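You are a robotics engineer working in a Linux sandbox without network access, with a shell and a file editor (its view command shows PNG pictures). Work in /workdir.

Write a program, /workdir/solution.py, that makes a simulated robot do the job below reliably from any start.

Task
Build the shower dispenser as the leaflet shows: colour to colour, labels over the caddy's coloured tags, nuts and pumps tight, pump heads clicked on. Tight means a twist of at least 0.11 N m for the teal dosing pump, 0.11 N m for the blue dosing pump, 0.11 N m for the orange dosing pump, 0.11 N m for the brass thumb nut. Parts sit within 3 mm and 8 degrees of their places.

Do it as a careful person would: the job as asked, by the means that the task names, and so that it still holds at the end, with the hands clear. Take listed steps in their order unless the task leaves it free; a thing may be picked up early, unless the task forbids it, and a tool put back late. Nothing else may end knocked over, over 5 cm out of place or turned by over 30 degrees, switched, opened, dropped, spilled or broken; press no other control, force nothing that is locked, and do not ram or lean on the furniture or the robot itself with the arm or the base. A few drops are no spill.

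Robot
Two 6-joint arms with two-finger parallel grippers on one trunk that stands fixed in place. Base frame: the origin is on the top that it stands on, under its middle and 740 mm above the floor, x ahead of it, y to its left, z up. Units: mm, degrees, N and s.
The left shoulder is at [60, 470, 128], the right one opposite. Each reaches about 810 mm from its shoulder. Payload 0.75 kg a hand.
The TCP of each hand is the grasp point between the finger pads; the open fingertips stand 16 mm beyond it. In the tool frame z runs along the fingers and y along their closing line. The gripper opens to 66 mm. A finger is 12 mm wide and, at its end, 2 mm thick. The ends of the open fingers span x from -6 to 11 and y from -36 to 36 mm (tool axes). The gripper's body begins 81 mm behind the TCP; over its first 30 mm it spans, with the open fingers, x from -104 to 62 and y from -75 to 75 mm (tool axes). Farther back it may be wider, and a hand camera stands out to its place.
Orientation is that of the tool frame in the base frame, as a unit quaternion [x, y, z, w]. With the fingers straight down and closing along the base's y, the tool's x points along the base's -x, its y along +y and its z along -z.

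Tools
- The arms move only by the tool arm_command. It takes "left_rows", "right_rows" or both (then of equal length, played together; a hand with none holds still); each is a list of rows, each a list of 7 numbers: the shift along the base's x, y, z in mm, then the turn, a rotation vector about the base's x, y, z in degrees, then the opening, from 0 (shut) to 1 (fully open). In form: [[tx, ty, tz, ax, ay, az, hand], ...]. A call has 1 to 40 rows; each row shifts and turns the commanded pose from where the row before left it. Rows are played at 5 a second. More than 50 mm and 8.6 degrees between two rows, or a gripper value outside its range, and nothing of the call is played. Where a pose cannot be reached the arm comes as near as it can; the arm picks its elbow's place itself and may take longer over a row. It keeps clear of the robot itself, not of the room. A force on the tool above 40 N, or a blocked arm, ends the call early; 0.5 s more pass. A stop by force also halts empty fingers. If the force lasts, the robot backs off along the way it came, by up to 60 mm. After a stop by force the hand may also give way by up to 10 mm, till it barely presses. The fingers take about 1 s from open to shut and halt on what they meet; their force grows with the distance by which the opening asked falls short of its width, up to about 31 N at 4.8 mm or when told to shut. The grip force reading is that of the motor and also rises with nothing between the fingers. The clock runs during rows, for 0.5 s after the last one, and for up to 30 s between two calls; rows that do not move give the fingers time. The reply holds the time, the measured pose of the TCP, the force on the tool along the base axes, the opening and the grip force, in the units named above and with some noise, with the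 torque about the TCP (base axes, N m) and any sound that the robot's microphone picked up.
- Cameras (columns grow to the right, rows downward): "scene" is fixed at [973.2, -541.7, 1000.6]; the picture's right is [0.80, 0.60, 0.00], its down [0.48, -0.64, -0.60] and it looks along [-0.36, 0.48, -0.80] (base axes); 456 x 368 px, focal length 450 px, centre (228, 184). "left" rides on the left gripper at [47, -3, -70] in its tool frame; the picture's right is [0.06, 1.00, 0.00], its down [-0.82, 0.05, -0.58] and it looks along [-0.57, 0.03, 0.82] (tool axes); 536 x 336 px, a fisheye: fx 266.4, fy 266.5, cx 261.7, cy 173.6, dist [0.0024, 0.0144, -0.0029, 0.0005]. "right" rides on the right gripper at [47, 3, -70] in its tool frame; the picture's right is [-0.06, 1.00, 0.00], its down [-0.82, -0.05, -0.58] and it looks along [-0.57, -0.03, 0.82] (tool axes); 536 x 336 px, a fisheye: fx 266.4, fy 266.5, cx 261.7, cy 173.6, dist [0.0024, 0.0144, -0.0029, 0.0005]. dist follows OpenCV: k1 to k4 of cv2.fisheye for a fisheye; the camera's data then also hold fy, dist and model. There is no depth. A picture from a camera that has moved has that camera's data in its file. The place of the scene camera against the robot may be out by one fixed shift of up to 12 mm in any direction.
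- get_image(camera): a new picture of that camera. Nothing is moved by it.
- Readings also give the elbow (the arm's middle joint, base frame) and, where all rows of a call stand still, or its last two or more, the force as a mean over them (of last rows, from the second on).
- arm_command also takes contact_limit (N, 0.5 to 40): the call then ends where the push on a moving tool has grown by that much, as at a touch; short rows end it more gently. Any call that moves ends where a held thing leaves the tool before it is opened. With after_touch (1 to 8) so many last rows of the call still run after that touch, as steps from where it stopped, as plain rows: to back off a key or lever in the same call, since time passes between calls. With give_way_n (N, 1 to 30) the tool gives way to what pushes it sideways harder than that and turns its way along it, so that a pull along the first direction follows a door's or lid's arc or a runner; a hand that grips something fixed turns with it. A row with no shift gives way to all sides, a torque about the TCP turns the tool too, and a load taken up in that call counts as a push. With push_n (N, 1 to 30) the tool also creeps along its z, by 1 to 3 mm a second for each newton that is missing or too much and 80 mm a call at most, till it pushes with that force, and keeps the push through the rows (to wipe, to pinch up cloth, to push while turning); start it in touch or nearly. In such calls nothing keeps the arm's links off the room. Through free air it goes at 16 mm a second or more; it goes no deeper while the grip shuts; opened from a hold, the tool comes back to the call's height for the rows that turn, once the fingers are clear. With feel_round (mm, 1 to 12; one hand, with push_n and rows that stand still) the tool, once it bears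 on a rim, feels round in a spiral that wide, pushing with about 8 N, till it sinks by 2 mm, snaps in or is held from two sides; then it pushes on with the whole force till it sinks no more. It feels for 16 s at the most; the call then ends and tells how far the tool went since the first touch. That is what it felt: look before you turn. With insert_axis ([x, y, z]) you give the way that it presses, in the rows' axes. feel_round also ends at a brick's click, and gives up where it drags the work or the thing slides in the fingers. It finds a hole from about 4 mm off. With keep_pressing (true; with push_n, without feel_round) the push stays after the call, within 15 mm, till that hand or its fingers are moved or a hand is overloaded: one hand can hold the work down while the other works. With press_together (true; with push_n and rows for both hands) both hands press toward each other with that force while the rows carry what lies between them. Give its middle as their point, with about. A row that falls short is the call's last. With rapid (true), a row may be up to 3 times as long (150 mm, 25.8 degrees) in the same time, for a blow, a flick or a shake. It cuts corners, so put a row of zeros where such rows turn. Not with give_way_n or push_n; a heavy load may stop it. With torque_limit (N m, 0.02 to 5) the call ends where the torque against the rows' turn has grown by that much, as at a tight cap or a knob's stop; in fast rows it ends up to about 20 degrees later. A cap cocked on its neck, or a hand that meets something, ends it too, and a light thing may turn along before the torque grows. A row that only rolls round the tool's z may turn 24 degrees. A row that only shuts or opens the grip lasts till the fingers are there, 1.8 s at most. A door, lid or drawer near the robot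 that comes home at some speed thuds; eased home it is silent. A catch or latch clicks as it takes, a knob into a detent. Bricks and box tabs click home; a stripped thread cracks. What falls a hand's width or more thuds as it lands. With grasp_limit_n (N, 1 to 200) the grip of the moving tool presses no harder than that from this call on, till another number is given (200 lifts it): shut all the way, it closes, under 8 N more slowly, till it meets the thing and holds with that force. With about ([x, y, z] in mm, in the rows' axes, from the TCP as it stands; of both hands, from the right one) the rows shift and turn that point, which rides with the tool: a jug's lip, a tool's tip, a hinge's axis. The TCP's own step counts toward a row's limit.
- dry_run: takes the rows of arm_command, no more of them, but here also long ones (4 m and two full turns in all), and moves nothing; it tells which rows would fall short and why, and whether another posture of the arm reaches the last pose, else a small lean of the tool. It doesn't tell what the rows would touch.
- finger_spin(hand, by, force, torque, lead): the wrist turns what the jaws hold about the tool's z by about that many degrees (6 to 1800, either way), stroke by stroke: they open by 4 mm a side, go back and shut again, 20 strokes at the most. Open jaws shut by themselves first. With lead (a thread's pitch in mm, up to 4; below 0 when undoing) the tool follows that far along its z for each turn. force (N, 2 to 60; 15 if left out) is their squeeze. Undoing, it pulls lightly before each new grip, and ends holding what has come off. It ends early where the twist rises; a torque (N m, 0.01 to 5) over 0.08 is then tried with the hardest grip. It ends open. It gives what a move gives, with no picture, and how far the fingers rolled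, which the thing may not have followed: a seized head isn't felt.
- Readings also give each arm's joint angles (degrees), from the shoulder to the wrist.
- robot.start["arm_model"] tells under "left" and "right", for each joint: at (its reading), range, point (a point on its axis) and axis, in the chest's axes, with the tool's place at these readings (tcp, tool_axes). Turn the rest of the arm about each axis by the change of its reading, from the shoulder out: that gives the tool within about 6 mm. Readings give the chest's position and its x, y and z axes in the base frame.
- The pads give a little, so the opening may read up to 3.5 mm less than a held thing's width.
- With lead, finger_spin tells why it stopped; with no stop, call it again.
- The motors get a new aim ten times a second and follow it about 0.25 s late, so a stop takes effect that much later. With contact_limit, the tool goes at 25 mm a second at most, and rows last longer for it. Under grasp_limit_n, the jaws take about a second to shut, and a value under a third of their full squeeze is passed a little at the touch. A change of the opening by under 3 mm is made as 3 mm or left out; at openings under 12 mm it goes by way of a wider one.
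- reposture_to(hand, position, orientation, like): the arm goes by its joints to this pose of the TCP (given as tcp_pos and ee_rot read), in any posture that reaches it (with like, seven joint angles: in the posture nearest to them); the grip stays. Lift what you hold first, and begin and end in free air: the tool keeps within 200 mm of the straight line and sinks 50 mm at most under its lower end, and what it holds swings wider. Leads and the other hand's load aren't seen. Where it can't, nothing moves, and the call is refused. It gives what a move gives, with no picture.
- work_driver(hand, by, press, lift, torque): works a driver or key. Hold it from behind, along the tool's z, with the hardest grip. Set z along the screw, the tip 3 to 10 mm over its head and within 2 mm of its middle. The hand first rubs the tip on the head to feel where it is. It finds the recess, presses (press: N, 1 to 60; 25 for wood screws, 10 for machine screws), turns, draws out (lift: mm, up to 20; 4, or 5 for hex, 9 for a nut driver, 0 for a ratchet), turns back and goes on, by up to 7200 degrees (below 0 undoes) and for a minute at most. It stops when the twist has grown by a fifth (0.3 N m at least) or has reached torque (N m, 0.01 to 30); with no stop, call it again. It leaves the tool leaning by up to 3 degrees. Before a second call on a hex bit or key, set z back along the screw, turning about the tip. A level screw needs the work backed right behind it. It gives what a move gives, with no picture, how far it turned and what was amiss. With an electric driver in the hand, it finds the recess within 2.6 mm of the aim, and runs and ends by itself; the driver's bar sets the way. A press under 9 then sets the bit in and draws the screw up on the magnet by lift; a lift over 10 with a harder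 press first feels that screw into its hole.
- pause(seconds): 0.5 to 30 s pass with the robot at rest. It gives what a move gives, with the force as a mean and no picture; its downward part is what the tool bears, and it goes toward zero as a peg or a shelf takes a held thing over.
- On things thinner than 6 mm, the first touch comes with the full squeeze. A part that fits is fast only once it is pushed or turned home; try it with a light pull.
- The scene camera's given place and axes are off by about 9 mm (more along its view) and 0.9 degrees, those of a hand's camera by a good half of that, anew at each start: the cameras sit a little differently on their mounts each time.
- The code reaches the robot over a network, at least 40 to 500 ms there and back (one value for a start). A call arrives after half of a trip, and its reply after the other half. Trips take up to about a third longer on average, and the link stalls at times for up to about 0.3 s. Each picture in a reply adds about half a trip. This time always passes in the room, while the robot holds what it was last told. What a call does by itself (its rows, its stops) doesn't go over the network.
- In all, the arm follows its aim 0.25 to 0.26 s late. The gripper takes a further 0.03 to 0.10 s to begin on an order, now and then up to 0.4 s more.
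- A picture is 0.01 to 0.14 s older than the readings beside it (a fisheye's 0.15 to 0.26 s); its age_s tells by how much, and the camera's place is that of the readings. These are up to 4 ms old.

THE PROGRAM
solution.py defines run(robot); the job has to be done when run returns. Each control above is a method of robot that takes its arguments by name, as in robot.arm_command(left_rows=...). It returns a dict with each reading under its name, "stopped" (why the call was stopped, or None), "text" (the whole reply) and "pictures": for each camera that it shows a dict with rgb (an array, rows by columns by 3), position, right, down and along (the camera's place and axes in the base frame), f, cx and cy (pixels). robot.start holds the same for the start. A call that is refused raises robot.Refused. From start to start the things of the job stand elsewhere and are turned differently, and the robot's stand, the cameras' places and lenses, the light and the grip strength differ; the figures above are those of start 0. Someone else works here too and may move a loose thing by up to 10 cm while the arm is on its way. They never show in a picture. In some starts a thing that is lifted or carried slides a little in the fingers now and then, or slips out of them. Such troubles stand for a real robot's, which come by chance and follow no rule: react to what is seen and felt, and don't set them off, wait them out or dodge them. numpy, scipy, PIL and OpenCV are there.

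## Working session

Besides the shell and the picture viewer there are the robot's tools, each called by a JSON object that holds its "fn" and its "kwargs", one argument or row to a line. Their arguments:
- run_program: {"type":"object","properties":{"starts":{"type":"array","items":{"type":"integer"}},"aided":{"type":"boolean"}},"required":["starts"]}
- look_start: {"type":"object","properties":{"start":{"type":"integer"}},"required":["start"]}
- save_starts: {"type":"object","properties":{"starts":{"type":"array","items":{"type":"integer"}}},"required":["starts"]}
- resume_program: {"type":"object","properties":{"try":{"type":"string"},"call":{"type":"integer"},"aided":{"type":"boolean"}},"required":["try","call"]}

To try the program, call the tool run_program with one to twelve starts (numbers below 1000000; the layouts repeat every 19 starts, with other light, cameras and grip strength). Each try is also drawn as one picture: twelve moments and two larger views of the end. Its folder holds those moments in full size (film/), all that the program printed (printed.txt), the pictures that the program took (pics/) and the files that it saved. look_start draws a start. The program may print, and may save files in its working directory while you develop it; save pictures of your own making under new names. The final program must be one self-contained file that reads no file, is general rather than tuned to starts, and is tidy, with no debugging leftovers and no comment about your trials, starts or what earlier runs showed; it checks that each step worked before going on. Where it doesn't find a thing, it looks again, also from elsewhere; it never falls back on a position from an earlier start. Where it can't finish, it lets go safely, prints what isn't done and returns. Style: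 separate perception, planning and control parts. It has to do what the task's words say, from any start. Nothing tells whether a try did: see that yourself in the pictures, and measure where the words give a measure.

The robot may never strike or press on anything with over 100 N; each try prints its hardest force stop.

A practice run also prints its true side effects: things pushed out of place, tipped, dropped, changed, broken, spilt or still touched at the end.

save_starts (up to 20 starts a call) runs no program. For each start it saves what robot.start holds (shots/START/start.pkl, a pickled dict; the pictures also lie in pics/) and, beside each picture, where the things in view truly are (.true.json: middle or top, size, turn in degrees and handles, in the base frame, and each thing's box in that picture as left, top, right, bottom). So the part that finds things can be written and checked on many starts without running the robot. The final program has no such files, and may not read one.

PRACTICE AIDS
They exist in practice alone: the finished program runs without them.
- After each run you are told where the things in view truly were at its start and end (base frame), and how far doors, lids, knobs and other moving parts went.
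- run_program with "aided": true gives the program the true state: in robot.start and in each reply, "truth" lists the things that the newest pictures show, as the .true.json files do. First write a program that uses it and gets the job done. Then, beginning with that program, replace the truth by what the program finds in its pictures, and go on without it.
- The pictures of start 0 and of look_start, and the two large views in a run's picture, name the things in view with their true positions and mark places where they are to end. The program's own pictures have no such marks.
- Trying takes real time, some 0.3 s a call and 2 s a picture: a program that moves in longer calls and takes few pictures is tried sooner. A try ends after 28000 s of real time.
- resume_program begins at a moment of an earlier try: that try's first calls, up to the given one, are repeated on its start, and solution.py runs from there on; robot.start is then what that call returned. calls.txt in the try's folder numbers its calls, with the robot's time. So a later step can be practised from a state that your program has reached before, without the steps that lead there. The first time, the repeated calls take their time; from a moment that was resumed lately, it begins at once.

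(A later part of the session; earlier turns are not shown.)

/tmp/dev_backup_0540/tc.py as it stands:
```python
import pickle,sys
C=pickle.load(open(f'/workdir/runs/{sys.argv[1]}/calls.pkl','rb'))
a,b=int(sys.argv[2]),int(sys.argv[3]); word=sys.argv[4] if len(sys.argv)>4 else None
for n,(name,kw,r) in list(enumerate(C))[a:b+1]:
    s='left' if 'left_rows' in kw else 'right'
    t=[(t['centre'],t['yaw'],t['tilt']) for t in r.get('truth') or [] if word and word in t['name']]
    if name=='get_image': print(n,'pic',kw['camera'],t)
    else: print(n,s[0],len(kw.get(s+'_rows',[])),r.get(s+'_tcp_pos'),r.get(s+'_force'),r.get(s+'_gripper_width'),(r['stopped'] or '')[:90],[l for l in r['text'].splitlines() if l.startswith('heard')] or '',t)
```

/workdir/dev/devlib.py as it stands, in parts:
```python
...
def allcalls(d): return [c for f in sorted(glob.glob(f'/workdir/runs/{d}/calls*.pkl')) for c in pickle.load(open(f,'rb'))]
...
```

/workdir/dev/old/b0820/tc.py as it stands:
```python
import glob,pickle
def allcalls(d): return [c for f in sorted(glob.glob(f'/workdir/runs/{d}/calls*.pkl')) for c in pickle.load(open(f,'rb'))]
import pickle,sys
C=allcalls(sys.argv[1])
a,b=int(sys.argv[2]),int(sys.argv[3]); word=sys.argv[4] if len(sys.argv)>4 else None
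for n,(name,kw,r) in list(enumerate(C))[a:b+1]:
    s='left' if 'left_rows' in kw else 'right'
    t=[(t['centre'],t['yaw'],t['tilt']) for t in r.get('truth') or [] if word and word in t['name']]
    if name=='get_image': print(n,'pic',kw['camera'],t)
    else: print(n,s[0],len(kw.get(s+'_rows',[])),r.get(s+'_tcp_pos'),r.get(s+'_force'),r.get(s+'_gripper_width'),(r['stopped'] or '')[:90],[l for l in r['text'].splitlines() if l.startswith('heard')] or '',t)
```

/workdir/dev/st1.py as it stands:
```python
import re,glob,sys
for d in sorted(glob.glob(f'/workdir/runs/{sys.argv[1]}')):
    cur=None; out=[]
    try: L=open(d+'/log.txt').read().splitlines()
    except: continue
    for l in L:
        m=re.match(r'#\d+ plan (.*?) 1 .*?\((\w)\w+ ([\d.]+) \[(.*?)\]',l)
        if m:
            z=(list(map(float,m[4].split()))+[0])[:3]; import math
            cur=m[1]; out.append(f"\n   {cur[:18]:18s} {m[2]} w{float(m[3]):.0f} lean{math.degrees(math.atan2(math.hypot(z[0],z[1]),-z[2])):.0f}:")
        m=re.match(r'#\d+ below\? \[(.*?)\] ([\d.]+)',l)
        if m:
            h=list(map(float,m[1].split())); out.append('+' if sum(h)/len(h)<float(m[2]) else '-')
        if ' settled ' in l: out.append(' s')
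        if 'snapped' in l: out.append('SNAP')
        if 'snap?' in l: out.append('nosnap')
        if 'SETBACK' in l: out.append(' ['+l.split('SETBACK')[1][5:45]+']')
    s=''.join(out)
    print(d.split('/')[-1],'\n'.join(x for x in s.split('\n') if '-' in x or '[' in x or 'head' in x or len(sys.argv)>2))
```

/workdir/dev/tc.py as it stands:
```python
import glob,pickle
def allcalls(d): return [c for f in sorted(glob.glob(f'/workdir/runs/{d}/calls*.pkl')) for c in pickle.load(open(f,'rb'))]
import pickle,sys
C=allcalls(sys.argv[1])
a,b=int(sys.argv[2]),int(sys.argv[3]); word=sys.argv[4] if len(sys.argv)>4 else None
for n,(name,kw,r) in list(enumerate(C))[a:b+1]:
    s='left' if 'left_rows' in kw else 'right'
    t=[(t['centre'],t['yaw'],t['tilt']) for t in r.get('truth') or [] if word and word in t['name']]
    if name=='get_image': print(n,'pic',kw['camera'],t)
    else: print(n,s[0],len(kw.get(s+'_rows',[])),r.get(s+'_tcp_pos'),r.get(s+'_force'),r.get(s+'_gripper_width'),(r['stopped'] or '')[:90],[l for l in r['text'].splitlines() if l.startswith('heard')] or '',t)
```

{"fn": "run_program", "kwargs": {
  "starts": [30,40,7,9,10,12,13,15],
  "aided": true
}}

```text
start 30: the program ran to its end; ended at 1790 s after 914 calls; force stops 1, the hardest at 40 N; side effects: none; picture: runs/030_start30/film.png
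truly, at the start (base frame, mm): dispenser caddy middle [462.0, -5.0, 64.0], turned 78.0 degrees; teal pump bottle middle [576.0, -303.0, 65.0], turned 90.0 degrees; blue pump bottle middle [494.0, -303.0, 65.0], turned 90.0 degrees; orange pump bottle middle [412.0, -303.0, 65.0], turned 90.0 degrees; locking bar middle [505.0, -423.0, 19.0], turned 180.0 degrees; teal dosing pump middle [403.0, 255.0, 19.0], turned -22.0 degrees; teal pump head middle [515.0, 254.0, 13.0], turned 90.0 degrees; blue dosing pump middle [653.0, 148.0, 15.0], turned 145.0 degrees; blue pump head middle [478.0, 314.0, 13.0], turned -173.0 degrees; orange dosing pump middle [587.0, 417.0, 19.0], turned 52.0 degrees; orange pump head middle [508.0, 402.0, 13.0], turned 39.0 degrees; brass thumb nut middle [585.0, 280.0, 12.0], turned 90.0 degrees; brass thumb nut middle [585.0, 360.0, 12.0], turned 90.0 degrees; pump parts tray middle [510.0, 320.0, 49.0], turned 90.0 degrees; dispenser leaflet middle [182.0, 7.0, 133.0], turned 94.0 degrees; pump bottle tray middle [505.0, -353.0, 8.0], turned 90.0 degrees
truly, at the end (base frame, mm): dispenser caddy middle [340.0, 37.0, 64.0], turned 86.0 degrees; teal pump bottle middle [335.0, -29.0, 70.0], turned 86.0 degrees; blue pump bottle middle [340.0, 37.0, 70.0], turned 85.0 degrees; orange pump bottle middle [345.0, 103.0, 70.0], turned 85.0 degrees; locking bar middle [341.0, 36.0, 113.0], turned -94.0 degrees; teal dosing pump middle [335.0, -29.0, 93.0], turned -174.0 degrees; teal pump head middle [345.0, -30.0, 156.0], turned 87.0 degrees; blue dosing pump middle [340.0, 37.0, 93.0], turned -79.0 degrees; blue pump head middle [350.0, 37.0, 156.0], turned 86.0 degrees; orange dosing pump middle [345.0, 103.0, 93.0], turned 86.0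 degrees; orange pump head middle [355.0, 102.0, 156.0], turned 85.0 degrees; brass thumb nut middle [332.0, -81.0, 124.0], turned 43.0 degrees; brass thumb nut middle [348.0, 155.0, 124.0], turned -165.0 degrees; pump parts tray middle [512.0, 319.0, 49.0], turned 90.0 degrees; pump bottle tray middle [505.0, -353.0, 8.0], turned 90.0 degrees
Setback: the teal pump head does not click on.
Setback: the teal pump head does not click on.
Setback: the teal pump head does not show under the hand.
Setback: the right arm was stopped (stopped in row 3 (right hand): the force on the tool passed its limit at 40 N (the readings are from after the stop); the commanded pose is now the measured one).
Setback: the teal pump head does not click on.
on.py", line 2651, in work_on
    action(thing)
    ~~~~~~^^^^^^^
  File "solution.py", line 2606, in fit
    (self.press_home if part.kind is HEAD else self.tighten)(part)
    ~~~~~~~~~~~~~~~~~~~~~~~~~~~~~~~~~~~~~~~~~~~~~~~~~~~~~~~~^^^^^^
  File "solution.py", line 2531, in press_home
    raise Setback(f"the {head.name} does not click on")
<run_path>.Setback: the teal pump head does not click on

Not done: teal pump head.

start 40: the program ran to its end; ended at 1650 s after 780 calls; force stops 0; side effects: none; picture: runs/030_start40/film.png
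truly, at the start (base frame, mm): dispenser caddy middle [490.0, -34.0, 64.0], turned 84.0 degrees; teal pump bottle middle [591.0, -297.0, 65.0], turned 84.0 degrees; blue pump bottle middle [502.0, -294.0, 65.0], turned 101.0 degrees; orange pump bottle middle [428.0, -280.0, 65.0], turned 84.0 degrees; locking bar middle [509.0, -409.0, 19.0], turned 174.0 degrees; teal dosing pump middle [641.0, 376.0, 16.0], turned 66.0 degrees; teal pump head middle [505.0, 252.0, 13.0], turned 85.0 degrees; blue dosing pump middle [496.0, 158.0, 15.0], turned -89.0 degrees; blue pump head middle [510.0, 317.0, 13.0], turned 85.0 degrees; orange dosing pump middle [376.0, 305.0, 19.0], turned -168.0 degrees; orange pump head middle [480.0, 415.0, 13.0], turned 165.0 degrees; brass thumb nut middle [576.0, 272.0, 12.0], turned 85.0 degrees; brass thumb nut middle [583.0, 351.0, 12.0], turned 85.0 degrees; dispenser leaflet middle [218.0, 31.0, 133.0], turned 96.0 degrees; pump parts tray middle [505.0, 318.0, 49.0], turned 85.0 degrees; pump bottle tray middle [516.0, -340.0, 8.0], turned 84.0 degrees
truly, at the end (base frame, mm): dispenser caddy middle [361.0, 31.0, 64.0], turned 91.0 degrees; teal pump bottle middle [362.0, -35.0, 70.0], turned 90.0 degrees; blue pump bottle middle [361.0, 31.0, 70.0], turned 90.0 degrees; orange pump bottle middle [360.0, 97.0, 70.0], turned 90.0 degrees; locking bar middle [362.0, 32.0, 113.0], turned 90.0 degrees; teal dosing pump middle [362.0, -35.0, 93.0], turned -1.0 degrees; teal pump head middle [372.0, -35.0, 156.0], turned 91.0 degrees; blue dosing pump middle [361.0, 31.0, 93.0], turned -111.0 degrees; blue pump head middle [371.0, 31.0, 156.0], turned 90.0 degrees; orange dosing pump middle [360.0, 97.0, 93.0], turned 72.0 degrees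; orange pump head middle [371.0, 97.0, 156.0], turned 90.0 degrees; brass thumb nut middle [362.0, -87.0, 124.0], turned -84.0 degrees; brass thumb nut middle [360.0, 149.0, 124.0], turned 169.0 degrees; pump parts tray middle [505.0, 318.0, 49.0], turned 85.0 degrees; pump bottle tray middle [516.0, -340.0, 8.0], turned 84.0 degrees
Setback: the right arm was stopped (stopped in row 6 (right hand): the held thing left the tool; the commanded pose is now the measured one).
The dispenser is built.

start 7: the program ran to its end; ended at 1423 s after 726 calls; force stops 0; side effects: none; picture: runs/030_start7/film.png
truly, at the start (base frame, mm): dispenser caddy middle [461.0, -1.0, 64.0], turned 107.0 degrees; teal pump bottle middle [611.0, -281.0, 65.0], turned 84.0 degrees; blue pump bottle middle [555.0, -337.0, 65.0], turned -94.0 degrees; orange pump bottle middle [448.0, -265.0, 65.0], turned 84.0 degrees; locking bar middle [529.0, -394.0, 19.0], turned 174.0 degrees; teal dosing pump middle [412.0, 458.0, 19.0], turned -171.0 degrees; teal pump head middle [520.0, 256.0, 13.0], turned 83.0 degrees; blue dosing pump middle [400.0, 201.0, 15.0], turned 165.0 degrees; blue pump head middle [489.0, 346.0, 13.0], turned -82.0 degrees; orange dosing pump middle [593.0, 415.0, 19.0], turned 146.0 degrees; orange pump head middle [534.0, 388.0, 13.0], turned 85.0 degrees; brass thumb nut middle [593.0, 274.0, 12.0], turned 83.0 degrees; brass thumb nut middle [602.0, 353.0, 12.0], turned 83.0 degrees; dispenser leaflet middle [209.0, 46.0, 133.0], turned 94.0 degrees; pump parts tray middle [523.0, 322.0, 49.0], turned 83.0 degrees; pump bottle tray middle [536.0, -324.0, 8.0], turned 84.0 degrees
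truly, at the end (base frame, mm): dispenser caddy middle [352.0, 32.0, 64.0], turned 86.0 degrees; teal pump bottle middle [347.0, -34.0, 70.0], turned 85.0 degrees; blue pump bottle middle [351.0, 32.0, 70.0], turned 85.0 degrees; orange pump bottle middle [356.0, 98.0, 70.0], turned 85.0 degrees; locking bar middle [351.0, 33.0, 113.0], turned 86.0 degrees; teal dosing pump middle [347.0, -34.0, 93.0], turned 111.0 degrees; teal pump head middle [357.0, -35.0, 156.0], turned 85.0 degrees; blue dosing pump middle [351.0, 32.0, 93.0], turned 56.0 degrees; blue pump head middle [362.0, 31.0, 156.0], turned 86.0 degrees; orange dosing pump middle [356.0, 98.0, 93.0], turned 128.0 degrees; orange pump head middle [367.0, 97.0, 156.0], turned 86.0 degrees; brass thumb nut middle [343.0, -86.0, 124.0], turned -60.0 degrees; brass thumb nut middle [360.0, 149.0, 124.0], turned 152.0 degrees; pump parts tray middle [528.0, 319.0, 49.0], turned 83.0 degrees; pump bottle tray middle [536.0, -324.0, 8.0], turned 84.0 degrees
The dispenser is built.

start 9: the program ran to its end; ended at 325 s after 112 calls; force stops 0; side effects: none; picture: runs/030_start9/film.png
truly, at the start (base frame, mm): dispenser caddy middle [472.0, 27.0, 64.0], turned 66.0 degrees; teal pump bottle middle [598.0, -250.0, 65.0], turned 97.0 degrees; blue pump bottle middle [506.0, -293.0, 65.0], turned 5.0 degrees; orange pump bottle middle [435.0, -269.0, 65.0], turned 97.0 degrees; locking bar middle [543.0, -377.0, 19.0], turned -173.0 degrees; teal dosing pump middle [616.0, 328.0, 19.0], turned 175.0 degrees; teal pump head middle [527.0, 295.0, 13.0], turned 93.0 degrees; blue dosing pump middle [631.0, 483.0, 15.0], turned -110.0 degrees; blue pump head middle [532.0,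 389.0, 13.0], turned -15.0 degrees; orange dosing pump middle [677.0, 398.0, 15.0], turned 169.0 degrees; orange pump head middle [488.0, 448.0, 13.0], turned 41.0 degrees; brass thumb nut middle [596.0, 324.0, 12.0], turned 93.0 degrees; brass thumb nut middle [592.0, 404.0, 12.0], turned 93.0 degrees; dispenser leaflet middle [183.0, 100.0, 133.0], turned 96.0 degrees; pump parts tray middle [519.0, 361.0, 49.0], turned 93.0 degrees; pump bottle tray middle [535.0, -308.0, 8.0], turned 97.0 degrees
truly, at the end (base frame, mm): dispenser caddy middle [472.0, 27.0, 64.0], turned 66.0 degrees; teal pump bottle middle [598.0, -250.0, 65.0], turned 97.0 degrees; blue pump bottle middle [506.0, -293.0, 65.0], turned 5.0 degrees; orange pump bottle middle [435.0, -269.0, 65.0], turned 97.0 degrees; locking bar middle [543.0, -377.0, 19.0], turned -173.0 degrees; teal dosing pump middle [616.0, 328.0, 19.0], turned 175.0 degrees; teal pump head middle [527.0, 295.0, 13.0], turned 93.0 degrees; blue dosing pump middle [631.0, 483.0, 15.0], turned -110.0 degrees; blue pump head middle [532.0, 389.0, 13.0], turned -15.0 degrees; orange dosing pump middle [677.0, 398.0, 15.0], turned 169.0 degrees; orange pump head middle [488.0, 448.0, 13.0], turned 41.0 degrees; brass thumb nut middle [596.0, 324.0, 12.0], turned 93.0 degrees; brass thumb nut middle [592.0, 404.0, 12.0], turned 93.0 degrees; pump parts tray middle [519.0, 361.0, 49.0], turned 93.0 degrees; pump bottle tray middle [535.0, -308.0, 8.0], turned 97.0 degrees
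Setback: there is no place at which the caddy can be worked on.
Setback: there is no place at which the caddy can be worked on.
Setback: there is no place at which the caddy can be worked on.
Setback: there is no place at which the caddy can be worked on.
Setback: there is no place at which the caddy can be worked on.
1, in work_on
    action(thing)
    ~~~~~~^^^^^^^
  File "solution.py", line 2688, in <lambda>
    self.persist(lambda _: self.place_caddy(), [world.caddy])
                           ~~~~~~~~~~~~~~~~^^
  File "solution.py", line 2564, in place_caddy
    raise Setback("there is no place at which the caddy can be worked on")
<run_path>.Setback: there is no place at which the caddy can be worked on

Not done: teal bottle, blue bottle, orange bottle, locking bar, teal pump, blue pump, orange pump, teal pump head, blue pump head, orange pump head, first nut, second nut.

start 10: the program ran to its end; ended at 1596 s after 829 calls; force stops 0; side effects: none; picture: runs/030_start10/film.png
truly, at the start (base frame, mm): dispenser caddy middle [491.0, -3.0, 64.0], turned 92.0 degrees; teal pump bottle middle [585.0, -282.0, 65.0], turned 80.0 degrees; blue pump bottle middle [502.0, -325.0, 65.0], turned 173.0 degrees; orange pump bottle middle [423.0, -254.0, 65.0], turned 80.0 degrees; locking bar middle [495.0, -388.0, 19.0], turned 170.0 degrees; teal dosing pump middle [355.0, 325.0, 15.0], turned 22.0 degrees; teal pump head middle [505.0, 259.0, 13.0], turned 92.0 degrees; blue dosing pump middle [404.0, 170.0, 15.0], turned -90.0 degrees; blue pump head middle [502.0, 324.0, 13.0], turned 92.0 degrees; orange dosing pump middle [303.0, 175.0, 15.0], turned 149.0 degrees; orange pump head middle [467.0, 396.0, 13.0], turned 102.0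 degrees; brass thumb nut middle [574.0, 287.0, 12.0], turned 92.0 degrees; brass thumb nut middle [571.0, 367.0, 12.0], turned 92.0 degrees; dispenser leaflet middle [179.0, -7.0, 133.0], turned 92.0 degrees; pump parts tray middle [497.0, 324.0, 49.0], turned 92.0 degrees; pump bottle tray middle [507.0, -319.0, 8.0], turned 80.0 degrees
truly, at the end (base frame, mm): dispenser caddy middle [323.0, -18.0, 64.0], turned 83.0 degrees; teal pump bottle middle [314.0, -84.0, 70.0], turned 82.0 degrees; blue pump bottle middle [322.0, -18.0, 70.0], turned 82.0 degrees; orange pump bottle middle [331.0, 47.0, 70.0], turned 82.0 degrees; locking bar middle [324.0, -18.0, 113.0], turned -97.0 degrees; teal dosing pump middle [314.0, -84.0, 93.0], turned -40.0 degrees; teal pump head middle [324.0, -85.0, 156.0], turned 83.0 degrees; blue dosing pump middle [322.0, -18.0, 93.0], turned 112.0 degrees; blue pump head middle [332.0, -20.0, 156.0], turned 82.0 degrees; orange dosing pump middle [331.0, 47.0, 93.0], turned 32.0 degrees; orange pump head middle [341.0, 46.0, 156.0], turned 83.0 degrees; brass thumb nut middle [308.0, -136.0, 124.0], turned -71.0 degrees; brass thumb nut middle [337.0, 99.0, 124.0], turned 166.0 degrees; pump parts tray middle [497.0, 324.0, 49.0], turned 92.0 degrees; pump bottle tray middle [507.0, -319.0, 8.0], turned 80.0 degrees
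Setback: the teal pump is not where it was.
The dispenser is built.

start 12: the program ran to its end; ended at 1660 s after 751 calls; force stops 0; side effects: none; picture: runs/030_start12/film.png
truly, at the start (base frame, mm): dispenser caddy middle [485.0, -50.0, 64.0], turned 90.0 degrees; teal pump bottle middle [580.0, -320.0, 65.0], turned 90.0 degrees; blue pump bottle middle [501.0, -340.0, 65.0], turned 12.0 degrees; orange pump bottle middle [416.0, -320.0, 65.0], turned 90.0 degrees; locking bar middle [510.0, -440.0, 19.0], turned 180.0 degrees; teal dosing pump middle [589.0, 384.0, 18.0], turned 6.0 degrees; teal pump head middle [515.0, 204.0, 13.0], turned 90.0 degrees; blue dosing pump middle [704.0, 101.0, 5.0], turned -1.0 degrees; blue pump head middle [520.0, 260.0, 13.0], turned -28.0 degrees; orange dosing pump middle [370.0, 329.0, 15.0], turned -32.0 degrees; orange pump head middle [515.0, 336.0, 13.0], turned 90.0 degrees; brass thumb nut middle [585.0, 230.0, 12.0], turned 90.0 degrees; brass thumb nut middle [585.0, 310.0, 12.0], turned 90.0 degrees; dispenser leaflet middle [180.0, -50.0, 133.0], turned 90.0 degrees; pump parts tray middle [510.0, 270.0, 49.0], turned 90.0 degrees; pump bottle tray middle [510.0, -370.0, 8.0], turned 90.0 degrees
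truly, at the end (base frame, mm): dispenser caddy middle [327.0, -37.0, 64.0], turned 85.0 degrees; teal pump bottle middle [321.0, -103.0, 70.0], turned 85.0 degrees; blue pump bottle middle [327.0, -36.0, 70.0], turned 84.0 degrees; orange pump bottle middle [332.0, 29.0, 70.0], turned 85.0 degrees; locking bar middle [327.0, -36.0, 113.0], turned -95.0 degrees; teal dosing pump middle [321.0, -103.0, 93.0], turned 24.0 degrees; teal pump head middle [331.0, -103.0, 156.0], turned 85.0 degrees; blue dosing pump middle [327.0, -36.0, 93.0], turned 144.0 degrees; blue pump head middle [337.0, -37.0, 156.0], turned 85.0 degrees; orange dosing pump middle [332.0, 29.0, 93.0], turned 55.0 degrees; orange pump head middle [343.0, 28.0, 156.0], turned 85.0 degrees; brass thumb nut middle [337.0, 81.0, 124.0], turned 167.0 degrees; brass thumb nut middle [317.0, -154.0, 124.0], turned 67.0 degrees; pump bottle tray middle [510.0, -370.0, 8.0], turned 90.0 degrees; pump parts tray middle [509.0, 270.0, 49.0], turned 90.0 degrees
Setback: no clear way for the left arm.
Setback: no clear way for the left arm.
Setback: no clear way for the left arm.
Setback: no clear way for the left arm.
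The dispenser is built.

start 13: the program ran to its end; ended at 1925 s after 901 calls; force stops 0; side effects: none; picture: runs/030_start13/film.png
truly, at the start (base frame, mm): dispenser caddy middle [466.0, -15.0, 64.0], turned 96.0 degrees; teal pump bottle middle [574.0, -321.0, 65.0], turned 77.0 degrees; blue pump bottle middle [493.0, -323.0, 65.0], turned 76.0 degrees; orange pump bottle middle [414.0, -285.0, 65.0], turned 77.0 degrees; locking bar middle [479.0, -423.0, 19.0], turned 167.0 degrees; teal dosing pump middle [505.0, 449.0, 15.0], turned -88.0 degrees; teal pump head middle [536.0, 257.0, 13.0], turned 96.0 degrees; blue dosing pump middle [666.0, 218.0, 15.0], turned 126.0 degrees; blue pump head middle [516.0, 307.0, 13.0], turned -122.0 degrees; orange dosing pump middle [342.0, 380.0, 15.0], turned 86.0 degrees; orange pump head middle [524.0, 388.0, 13.0], turned 97.0 degrees; brass thumb nut middle [603.0, 290.0, 12.0], turned 96.0 degrees; brass thumb nut middle [596.0, 369.0, 12.0], turned 96.0 degrees; dispenser leaflet middle [186.0, -43.0, 133.0], turned 82.0 degrees; pump parts tray middle [525.0, 322.0, 49.0], turned 96.0 degrees; pump bottle tray middle [495.0, -354.0, 8.0], turned 77.0 degrees
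truly, at the end (base frame, mm): dispenser caddy middle [341.0, 35.0, 64.0], turned 80.0 degrees; teal pump bottle middle [329.0, -30.0, 70.0], turned 80.0 degrees; blue pump bottle middle [341.0, 35.0, 70.0], turned 80.0 degrees; orange pump bottle middle [352.0, 99.0, 70.0], turned 80.0 degrees; locking bar middle [340.0, 35.0, 113.0], turned -100.0 degrees; teal dosing pump middle [329.0, -30.0, 93.0], turned 50.0 degrees; teal pump head middle [339.0, -32.0, 156.0], turned 79.0 degrees; blue dosing pump middle [341.0, 35.0, 93.0], turned 49.0 degrees; blue pump head middle [351.0, 33.0, 156.0], turned 81.0 degrees; orange dosing pump middle [352.0, 99.0, 93.0], turned 67.0 degrees; orange pump head middle [362.0, 98.0, 156.0], turned 80.0 degrees; brass thumb nut middle [320.0, -82.0, 124.0], turned 77.0 degrees; brass thumb nut middle [361.0, 151.0, 124.0], turned 180.0 degrees; pump bottle tray middle [495.0, -354.0, 8.0], turned 77.0 degrees; pump parts tray middle [524.0, 321.0, 49.0], turned 96.0 degrees
Setback: the orange pump head does not click on.
Setback: the orange pump head does not click on.
Setback: the orange pump head does not click on.
Setback: the orange pump head does not click on.
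Setback: the orange pump head does not click on.
.py", line 2651, in work_on
    action(thing)
    ~~~~~~^^^^^^^
  File "solution.py", line 2606, in fit
    (self.press_home if part.kind is HEAD else self.tighten)(part)
    ~~~~~~~~~~~~~~~~~~~~~~~~~~~~~~~~~~~~~~~~~~~~~~~~~~~~~~~~^^^^^^
  File "solution.py", line 2531, in press_home
    raise Setback(f"the {head.name} does not click on")
<run_path>.Setback: the orange pump head does not click on

Not done: orange pump head.

start 15: the program ran to its end; ended at 1520 s after 771 calls; force stops 0; side effects: none; picture: runs/030_start15/film.png
truly, at the start (base frame, mm): dispenser caddy middle [462.0, 9.0, 64.0], turned 96.0 degrees; teal pump bottle middle [603.0, -302.0, 65.0], turned 92.0 degrees; blue pump bottle middle [521.0, -305.0, 65.0], turned 92.0 degrees; orange pump bottle middle [439.0, -307.0, 65.0], turned 92.0 degrees; locking bar middle [537.0, -424.0, 19.0], turned -178.0 degrees; teal dosing pump middle [458.0, 434.0, 15.0], turned -99.0 degrees; teal pump head middle [517.0, 251.0, 13.0], turned 92.0 degrees; blue dosing pump middle [373.0, 343.0, 15.0], turned 24.0 degrees; blue pump head middle [514.0, 317.0, 13.0], turned 92.0 degrees; orange dosing pump middle [677.0, 321.0, 15.0], turned 171.0 degrees; orange pump head middle [526.0, 398.0, 13.0], turned -67.0 degrees; brass thumb nut middle [585.0, 280.0, 12.0], turned 92.0 degrees; brass thumb nut middle [583.0, 360.0, 12.0], turned 92.0 degrees; dispenser leaflet middle [189.0, 14.0, 133.0], turned 95.0 degrees; pump parts tray middle [509.0, 317.0, 49.0], turned 92.0 degrees; pump bottle tray middle [534.0, -354.0, 8.0], turned 92.0 degrees
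truly, at the end (base frame, mm): dispenser caddy middle [336.0, 32.0, 64.0], turned 85.0 degrees; teal pump bottle middle [331.0, -33.0, 70.0], turned 85.0 degrees; blue pump bottle middle [336.0, 32.0, 70.0], turned 85.0 degrees; orange pump bottle middle [342.0, 97.0, 70.0], turned 85.0 degrees; locking bar middle [336.0, 31.0, 113.0], turned 85.0 degrees; teal dosing pump middle [331.0, -33.0, 93.0], turned 46.0 degrees; teal pump head middle [341.0, -34.0, 156.0], turned 86.0 degrees; blue dosing pump middle [336.0, 32.0, 93.0], turned 55.0 degrees; blue pump head middle [346.0, 31.0, 156.0], turned 84.0 degrees; orange dosing pump middle [342.0, 97.0, 93.0], turned 57.0 degrees; orange pump head middle [352.0, 97.0, 156.0], turned 85.0 degrees; brass thumb nut middle [346.0, 150.0, 124.0], turned 172.0 degrees; brass thumb nut middle [327.0, -85.0, 124.0], turned 46.0 degrees; pump parts tray middle [509.0, 317.0, 49.0], turned 92.0 degrees; pump bottle tray middle [534.0, -354.0, 8.0], turned 92.0 degrees
Setback: the locking bar is not down.
The dispenser is built.
```

```bash
cd /workdir/dev; python st1.py '030_*' | cut -c1-150; for r in 30 13; do grep -E "stirred|wedged|pushed|press |inspect .* head|SETB" ../runs/030_start$r/log.txt | cut -c1-190 | head -24; done
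```

```text
030_start10    blue bottle        r w24 lean11: s-- s++
   orange bottle      r w24 lean19: s-++
   second nut         l w25 lean0: s+ [teal pump is not where it was]
   blue pump          l w32 lean59:+ s-+
   teal pump head     l w23 lean29: s
   blue pump head     l w44 lean18: s
   orange pump head   l w23 lean13: s
030_start12    locking bar        r w44 lean0: s-- s-- s++
   second nut         l w26 lean13: s-+
   teal pump          l w32 lean61:+ s-+
   orange pump        l w32 lean66: [lear way for the left arm] [lear way for the left arm]
   orange pump        l w32 lean66: [lear way for the left arm] [lear way for the left arm]
   teal pump head     r w23 lean22: s
   blue pump head     l w23 lean19: s
   orange pump head   l w23 lean0: s
030_start13    locking bar        r w44 lean18: s-++
   teal pump          l w31 lean58:+ s-- s+
   teal pump head     l w44 lean18: s
   blue pump head     l w23 lean11: s
   orange pump head   l w23 lean0: s [orange pump head does not click on] [orange pump head does not click on] [orange pump head does not click on] [o
030_start15    locking bar        r w45 lean18: s-++ [locking bar is not down]
   first nut          l w26 lean32: s-+
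   blue pump          l w31 lean53:+ s-+
   teal pump head     l w23 lean22: s
   blue pump head     l w44 lean11: s
   orange pump head   l w22 lean0: s
030_start30    orange bottle      r w24 lean41: s-+-- s++
   first nut          l w26 lean30: s-+
   second nut         l w26 lean0: s-+
   teal pump head     l w23 lean22: s [teal pump head does not click on] [teal pump head does not click on] [teal pump head does not show under the h]
   blue pump head     l w23 lean11: s
   orange pump head   l w23 lean0: s
030_start40    blue bottle        r w24 lean19: s-++
   orange bottle      r w23 lean29: s++ [right arm was stopped (stopped in row 6 ]
   blue pump          l w32 lean53:+ s-+
   teal pump head     l w23 lean26: s
   blue pump head     l w44 lean11: s
   orange pump head   l w23 lean0: s
030_start7    first nut          l w25 lean32: s-+
   teal pump head     l w44 lean29: s
   blue pump head     l w23 lean19: s
   orange pump head   l w23 lean0: s
030_start9  [e is no place at which the caddy can be ] [e is no place at which the caddy can be ] [e is no place at which the caddy can be ] [e is no 
#682 stirred [-1.2 1.0 0.3 -0.3 0.3 0.4] || true [-65.6   1.7 153. ] yaw 0 tilt 0 caddy [340.0, 37.0] 86.0
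#686 pushed 12.00 [4.0 -5.4 18.3]  [0.1 0.2 -3.8 0.5 0.1 0.1]
#687 wedged || true [-64.6   1.8 149. ] yaw 1 tilt 1 caddy [340.0, 37.0] 86.0
#692 inspect teal pump head 1 True [-66.3 0.5 149.0] 0.27 0.54 || true [-65.5   0.7 148. ] yaw 0 tilt 1 caddy [340.0, 37.0] 86.0
#696 press right 0 5.60
#705 pushed 24.00 [0.8 1.2 34.6]  [-0.1 0.7 -1.4 0.1 -0.1 0.0]
#710 inspect teal pump head 1 True [-68.2 1.4 150.7] 1.79 0.35 || true [-65.5   0.7 147. ] yaw 0 tilt 0 caddy [340.0, 37.0] 86.0
#710 SETBACK the teal pump head does not click on
#723 press right 0 5.30
#734 pushed 30.00 [-0.4 -1.1 34.8]  [-0.4 0.5 -2.7 -0.4 -0.3 0.0]
#739 inspect teal pump head 1 True [-68.1 1.2 150.8] 0.90 0.36 || true [-65.5   0.7 147. ] yaw 0 tilt 1 caddy [340.0, 37.0] 86.0
#739 SETBACK the teal pump head does not click on
#754 inspect teal pump head 1 True [-75.7 5.8 157.6] 14.82 0.42 || true [-65.5   0.7 147. ] yaw 0 tilt 1 caddy [340.0, 37.0] 86.0
#758 inspect teal pump head 2 False [-66.7 0.0 153.0] -0.00 0.19 || true [-65.5   0.7 147. ] yaw 0 tilt 1 caddy [340.0, 37.0] 86.0
#762 inspect teal pump head 3 True [-66.8 0.8 149.5] 1.46 0.37 || true [-65.5   0.7 147. ] yaw 0 tilt 1 caddy [340.0, 37.0] 86.0
#762 SETBACK the teal pump head does not show under the hand
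#775 press right 0 6.00
#786 SETBACK the right arm was stopped (stopped in row 3 (right hand): the force on the tool passed its limit at 40 N (the readings are from after the stop); the commanded pose is now the me
#800 press right 0 6.00
#810 pushed 27.00 [-2.7 -4.0 35.0]  [-0.9 -0.3 -0.4 0.0 -0.5 0.3]
#815 inspect teal pump head 1 True [-68.2 1.4 149.8] 2.06 0.37 || true [-66.5   0.6 147. ] yaw 1 tilt 0 caddy [340.0, 37.0] 86.0
#815 SETBACK the teal pump head does not click on
#861 stirred [-0.2 0.6 0.1 -0.8 0.0 -0.1] || true [  0.7   0.3 153. ] yaw 0 tilt 1 caddy [340.0, 37.0] 86.0
#865 pushed 12.00 [0.4 -2.8 17.6] heard: snap [-0.3 -0.6 -6.2 0.6 0.4 0.1]
#643 stirred [-1.1 0.8 -0.6 -0.4 -0.6 -0.5] || true [-66.3   0.6 153. ] yaw -1 tilt 1 caddy [341.0, 35.0] 80.0
#647 pushed 12.00 [2.9 -3.8 19.9]  [0.2 0.6 -2.0 0.3 0.2 0.0]
#648 wedged || true [-66.3   0.6 151. ] yaw -1 tilt 1 caddy [341.0, 35.0] 80.0
#653 inspect teal pump head 1 True [-65.7 -1.4 156.2] -2.48 0.49 || true [-66.3   0.6 150. ] yaw -1 tilt 1 caddy [341.0, 35.0] 80.0
#658 press right 0 6.80
#665 pushed 18.00 [-0.6 -3.7 18.6] heard: snap [-0.0 -1.1 -3.6 -0.3 0.1 0.0]
#670 inspect teal pump head 1 True [-74.0 4.0 151.0] 16.45 0.36 || true [-66.3   0.6 147. ] yaw -1 tilt 0 caddy [341.0, 35.0] 80.0
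#674 inspect teal pump head 2 True [-67.4 0.7 145.9] -1.47 0.56 || true [-66.3   0.6 147. ] yaw -1 tilt 0 caddy [341.0, 35.0] 80.0
#693 stirred [-1.0 0.3 0.1 -0.4 0.5 0.5] || true [  0.6   1.3 152. ] yaw 0 tilt 1 caddy [341.0, 35.0] 80.0
#697 pushed 12.00 [0.0 1.2 16.9] heard: snap [1.1 0.3 -5.9 0.6 0.3 0.1]
#698 wedged || true [  0.8   0.3 147. ] yaw 1 tilt 0 caddy [341.0, 35.0] 80.0
#703 inspect blue pump head 1 True [0.7 -2.3 149.5] -0.94 0.33 || true [ -0.2   0.1 147. ] yaw 1 tilt 0 caddy [341.0, 35.0] 80.0
#721 stirred [0.1 -1.4 0.7 0.1 -0.1 0.1] || true [ 63.7   0.2 153. ] yaw 0 tilt 1 caddy [341.0, 35.0] 80.0
#725 pushed 12.00 [1.6 1.0 19.8]  [0.1 1.3 -4.5 0.6 0.4 0.0]
#726 wedged || true [ 64.7   0.4 148. ] yaw 0 tilt 1 caddy [341.0, 35.0] 80.0
#731 inspect orange pump head 1 True [62.4 9.4 161.8] 4.40 0.53 || true [ 65.7   0.6 147. ] yaw 0 tilt 2 caddy [341.0, 35.0] 80.0
#734 inspect orange pump head 2 True [68.2 -1.2 150.7] 1.34 0.45 || true [ 65.7   0.6 147. ] yaw 0 tilt 2 caddy [341.0, 35.0] 80.0
#739 press left 0 5.40
#751 pushed 33.00 [-5.3 7.7 34.3]  [-1.0 1.7 -5.5 0.6 0.7 -0.1]
#756 inspect orange pump head 1 True [73.9 8.5 158.9] -10.89 0.45 || true [ 65.7   0.6 147. ] yaw 0 tilt 1 caddy [341.0, 35.0] 80.0
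#759 inspect orange pump head 2 True [67.2 -0.8 149.0] 0.98 0.42 || true [ 65.7   0.6 147. ] yaw 0 tilt 1 caddy [341.0, 35.0] 80.0
#759 SETBACK the orange pump head does not click on
#770 press left 0 5.40
#782 pushed 33.00 [-0.5 2.2 33.6]  [-1.1 1.8 -5.6 0.7 0.8 -0.1]
```

```bash
cd /workdir/dev; python tc.py 030_start30 680 706 "teal pump head" | cut -c1-160; python tc.py 030_start13 720 732 "orange pump head" | cut -c1-160; python - <<'E'
from devlib import *
for d in ('030_start30','030_start13'):
    C=allcalls(d); print([(n,c[0][:3],l) for n,c in enumerate(C) for l in c[2]['text'].splitlines() if 'heard' in l])
print(C[726][2]['text'][:300]); print(C[725][2]['text'])
E
```

```text
680 l 6 [338.9, -24.9, 173.7] [2.6, -3.4, 2.8] 21.8   [([344.0, -29.0, 164.0], 86.0, 0)]
681 l 40 [338.5, -24.6, 172.1] [0.6, -0.5, 2.6] 21.8   [([344.0, -29.0, 162.0], 86.0, 0)]
682 pic scene [([344.0, -29.0, 162.0], 86.0, 0)]
683 l 3 [338.9, -24.5, 171.5] [-0.5, 0.8, 7.7] 21.8   [([344.0, -28.0, 162.0], 86.0, 0)]
684 l 3 [339.3, -24.5, 171.0] [1.5, -1.8, 11.4] 21.8   [([344.0, -29.0, 161.0], 86.0, 0)]
685 l 3 [338.9, -24.8, 170.3] [3.0, -3.0, 15.6] 21.8   [([344.0, -29.0, 160.0], 86.0, 0)]
686 l 3 [338.6, -24.4, 168.4] [4.0, -5.4, 18.3] 21.8   [([344.0, -28.0, 158.0], 87.0, 0)]
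687 pic scene [([344.0, -28.0, 158.0], 87.0, 1)]
688 l 5 [339.3, -24.8, 166.5] [3.9, -7.0, 6.0] 21.8  ['heard: snap'] [([345.0, -28.0, 157.0], 86.0, 0)]
689 l 2 [337.5, -23.2, 166.1] [1.4, -1.7, 0.0] 38.8   [([345.0, -29.0, 157.0], 86.0, 1)]
690 l 8 [323.9, -13.5, 219.1] [1.5, -0.9, -3.1] 38.8   [([345.0, -29.0, 157.0], 86.0, 1)]
691 pic left [([345.0, -29.0, 157.0], 86.0, 1)]
692 pic scene [([345.0, -29.0, 157.0], 86.0, 1)]
693 l 18 [341.9, 469.8, 321.6] [3.4, -0.7, 3.5] 38.8   [([345.0, -29.0, 157.0], 86.0, 1)]
694 r 17 [340.4, -31.3, 214.4] [-0.5, -1.2, -0.2] 29.8   [([345.0, -29.0, 157.0], 86.0, 1)]
695 pic right [([345.0, -29.0, 157.0], 86.0, 1)]
696 r 9 [338.0, -31.1, 190.6] [5.9, 9.5, 3.3] 5.6   [([345.0, -29.0, 157.0], 86.0, 1)]
697 r 7 [337.7, -31.4, 183.8] [3.4, 3.1, 4.6] 5.6   [([345.0, -30.0, 157.0], 86.0, 1)]
698 r 3 [337.9, -30.8, 183.5] [5.6, 7.3, 8.7] 5.6   [([345.0, -29.0, 157.0], 87.0, 0)]
699 r 3 [337.6, -31.3, 183.6] [-0.2, -1.8, 5.5] 5.6   [([345.0, -30.0, 157.0], 87.0, 0)]
700 r 3 [337.5, -31.2, 183.5] [-2.9, -5.1, 8.8] 5.6   [([345.0, -30.0, 157.0], 87.0, 1)]
701 r 3 [337.7, -31.0, 183.4] [3.4, 5.6, 18.2] 5.6   [([345.0, -29.0, 157.0], 87.0, 0)]
702 r 3 [337.6, -31.1, 183.2] [0.8, 0.8, 19.0] 5.6   [([345.0, -29.0, 156.0], 87.0, 0)]
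703 r 3 [337.5, -30.9, 182.5] [0.0, 0.2, 22.0] 5.6   [([345.0, -29.0, 156.0], 87.0, 0)]
704 r 3 [337.4, -30.8, 182.5] [-3.9, -6.0, 21.7] 5.6   [([345.0, -29.0, 156.0], 87.0, 0)]
705 r 3 [337.6, -30.7, 182.4] [0.8, 1.2, 34.6] 5.6   [([345.0, -29.0, 156.0], 87.0, 0)]
706 r 5 [337.0, -32.3, 182.9] [1.6, -1.2, -0.4] 5.6   [([344.0, -31.0, 156.0], 86.0, 1)]
720 l 40 [357.2, 98.5, 168.9] [0.1, 0.1, 5.7] 21.8   [([362.0, 96.0, 162.0], 80.0, 1)]
721 pic scene [([362.0, 96.0, 162.0], 80.0, 1)]
722 l 3 [357.2, 99.5, 168.4] [-0.4, 2.4, 8.9] 21.8   [([362.0, 97.0, 162.0], 80.0, 1)]
723 l 3 [357.2, 100.0, 167.2] [-1.0, 2.9, 14.2] 21.8   [([362.0, 97.0, 160.0], 80.0, 1)]
724 l 3 [357.1, 100.0, 166.7] [-0.7, 3.7, 16.1] 21.8   [([362.0, 97.0, 160.0], 80.0, 1)]
725 l 3 [357.3, 99.8, 164.5] [1.6, 1.0, 19.8] 21.8   [([362.0, 97.0, 158.0], 80.0, 1)]
726 pic scene [([362.0, 97.0, 157.0], 80.0, 1)]
727 l 5 [357.0, 99.8, 162.8] [-3.9, 4.9, -3.9] 21.8  ['heard: snap'] [([362.0, 97.0, 156.0], 80.0, 2)]
728 l 2 [356.9, 99.6, 162.8] [-1.2, 2.4, -0.6] 38.8   [([362.0, 98.0, 156.0], 80.0, 2)]
729 l 8 [358.6, 96.9, 221.0] [-4.3, 6.3, -3.1] 38.8   [([362.0, 98.0, 156.0], 80.0, 2)]
730 pic left [([362.0, 98.0, 156.0], 80.0, 2)]
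731 pic scene [([362.0, 98.0, 156.0], 80.0, 2)]
732 l 29 [406.5, 122.0, 285.4] [5.9, -3.5, 1.2] 38.8   [([362.0, 98.0, 156.0], 80.0, 2)]
[(688, 'arm', 'heard: snap'), (865, 'arm', 'heard: snap'), (895, 'arm', 'heard: snap')]
[(665, 'arm', 'heard: snap'), (697, 'arm', 'heard: snap'), (727, 'arm', 'heard: snap')]
taken
time: 1583.3
left_tcp_pos: [357.3, 99.8, 164.5]
left_ee_rot: [-0.015, 1.0, 0.025, 0.01]
left_force: [1.6, 1.0, 19.8]
left_wrist_torque: [0.07, 0.1, -0.05]
left_gripper_width: 21.8
left_finger_force: 33.4
left_joint angles: [52.3, 24.9, 0.0, 67.2, -2.6, 89.5, 54.1]
left_elbow: [170.1, 327.1, 375.1]
right_tcp_pos: [339.5, -470.1, 319.3]
right_ee_rot: [-0.005, 0.988, -0.003, 0.155]
right_force: [3.3, 0.7, 3.5]
right_wrist_torque: [-0.01, 0.06, 0.08]
right_gripper_width: 29.6
right_finger_force: 0.0
right_joint angles: [0.1, -24.4, 0.0, 98.2, -0.2, 88.4, -0.6]
right_elbow: [-10.0, -469.8, 426.0]
left joints allow a turn about the tool's z of: [230.0, -120.0]
chest position: [-0.1, 0.2, 128.1]
chest axes: [[1.0, 0.0, 0.0002], [0.0, 1.0, 0.0001], [-0.0002, -0.0001, 1.0]]
```

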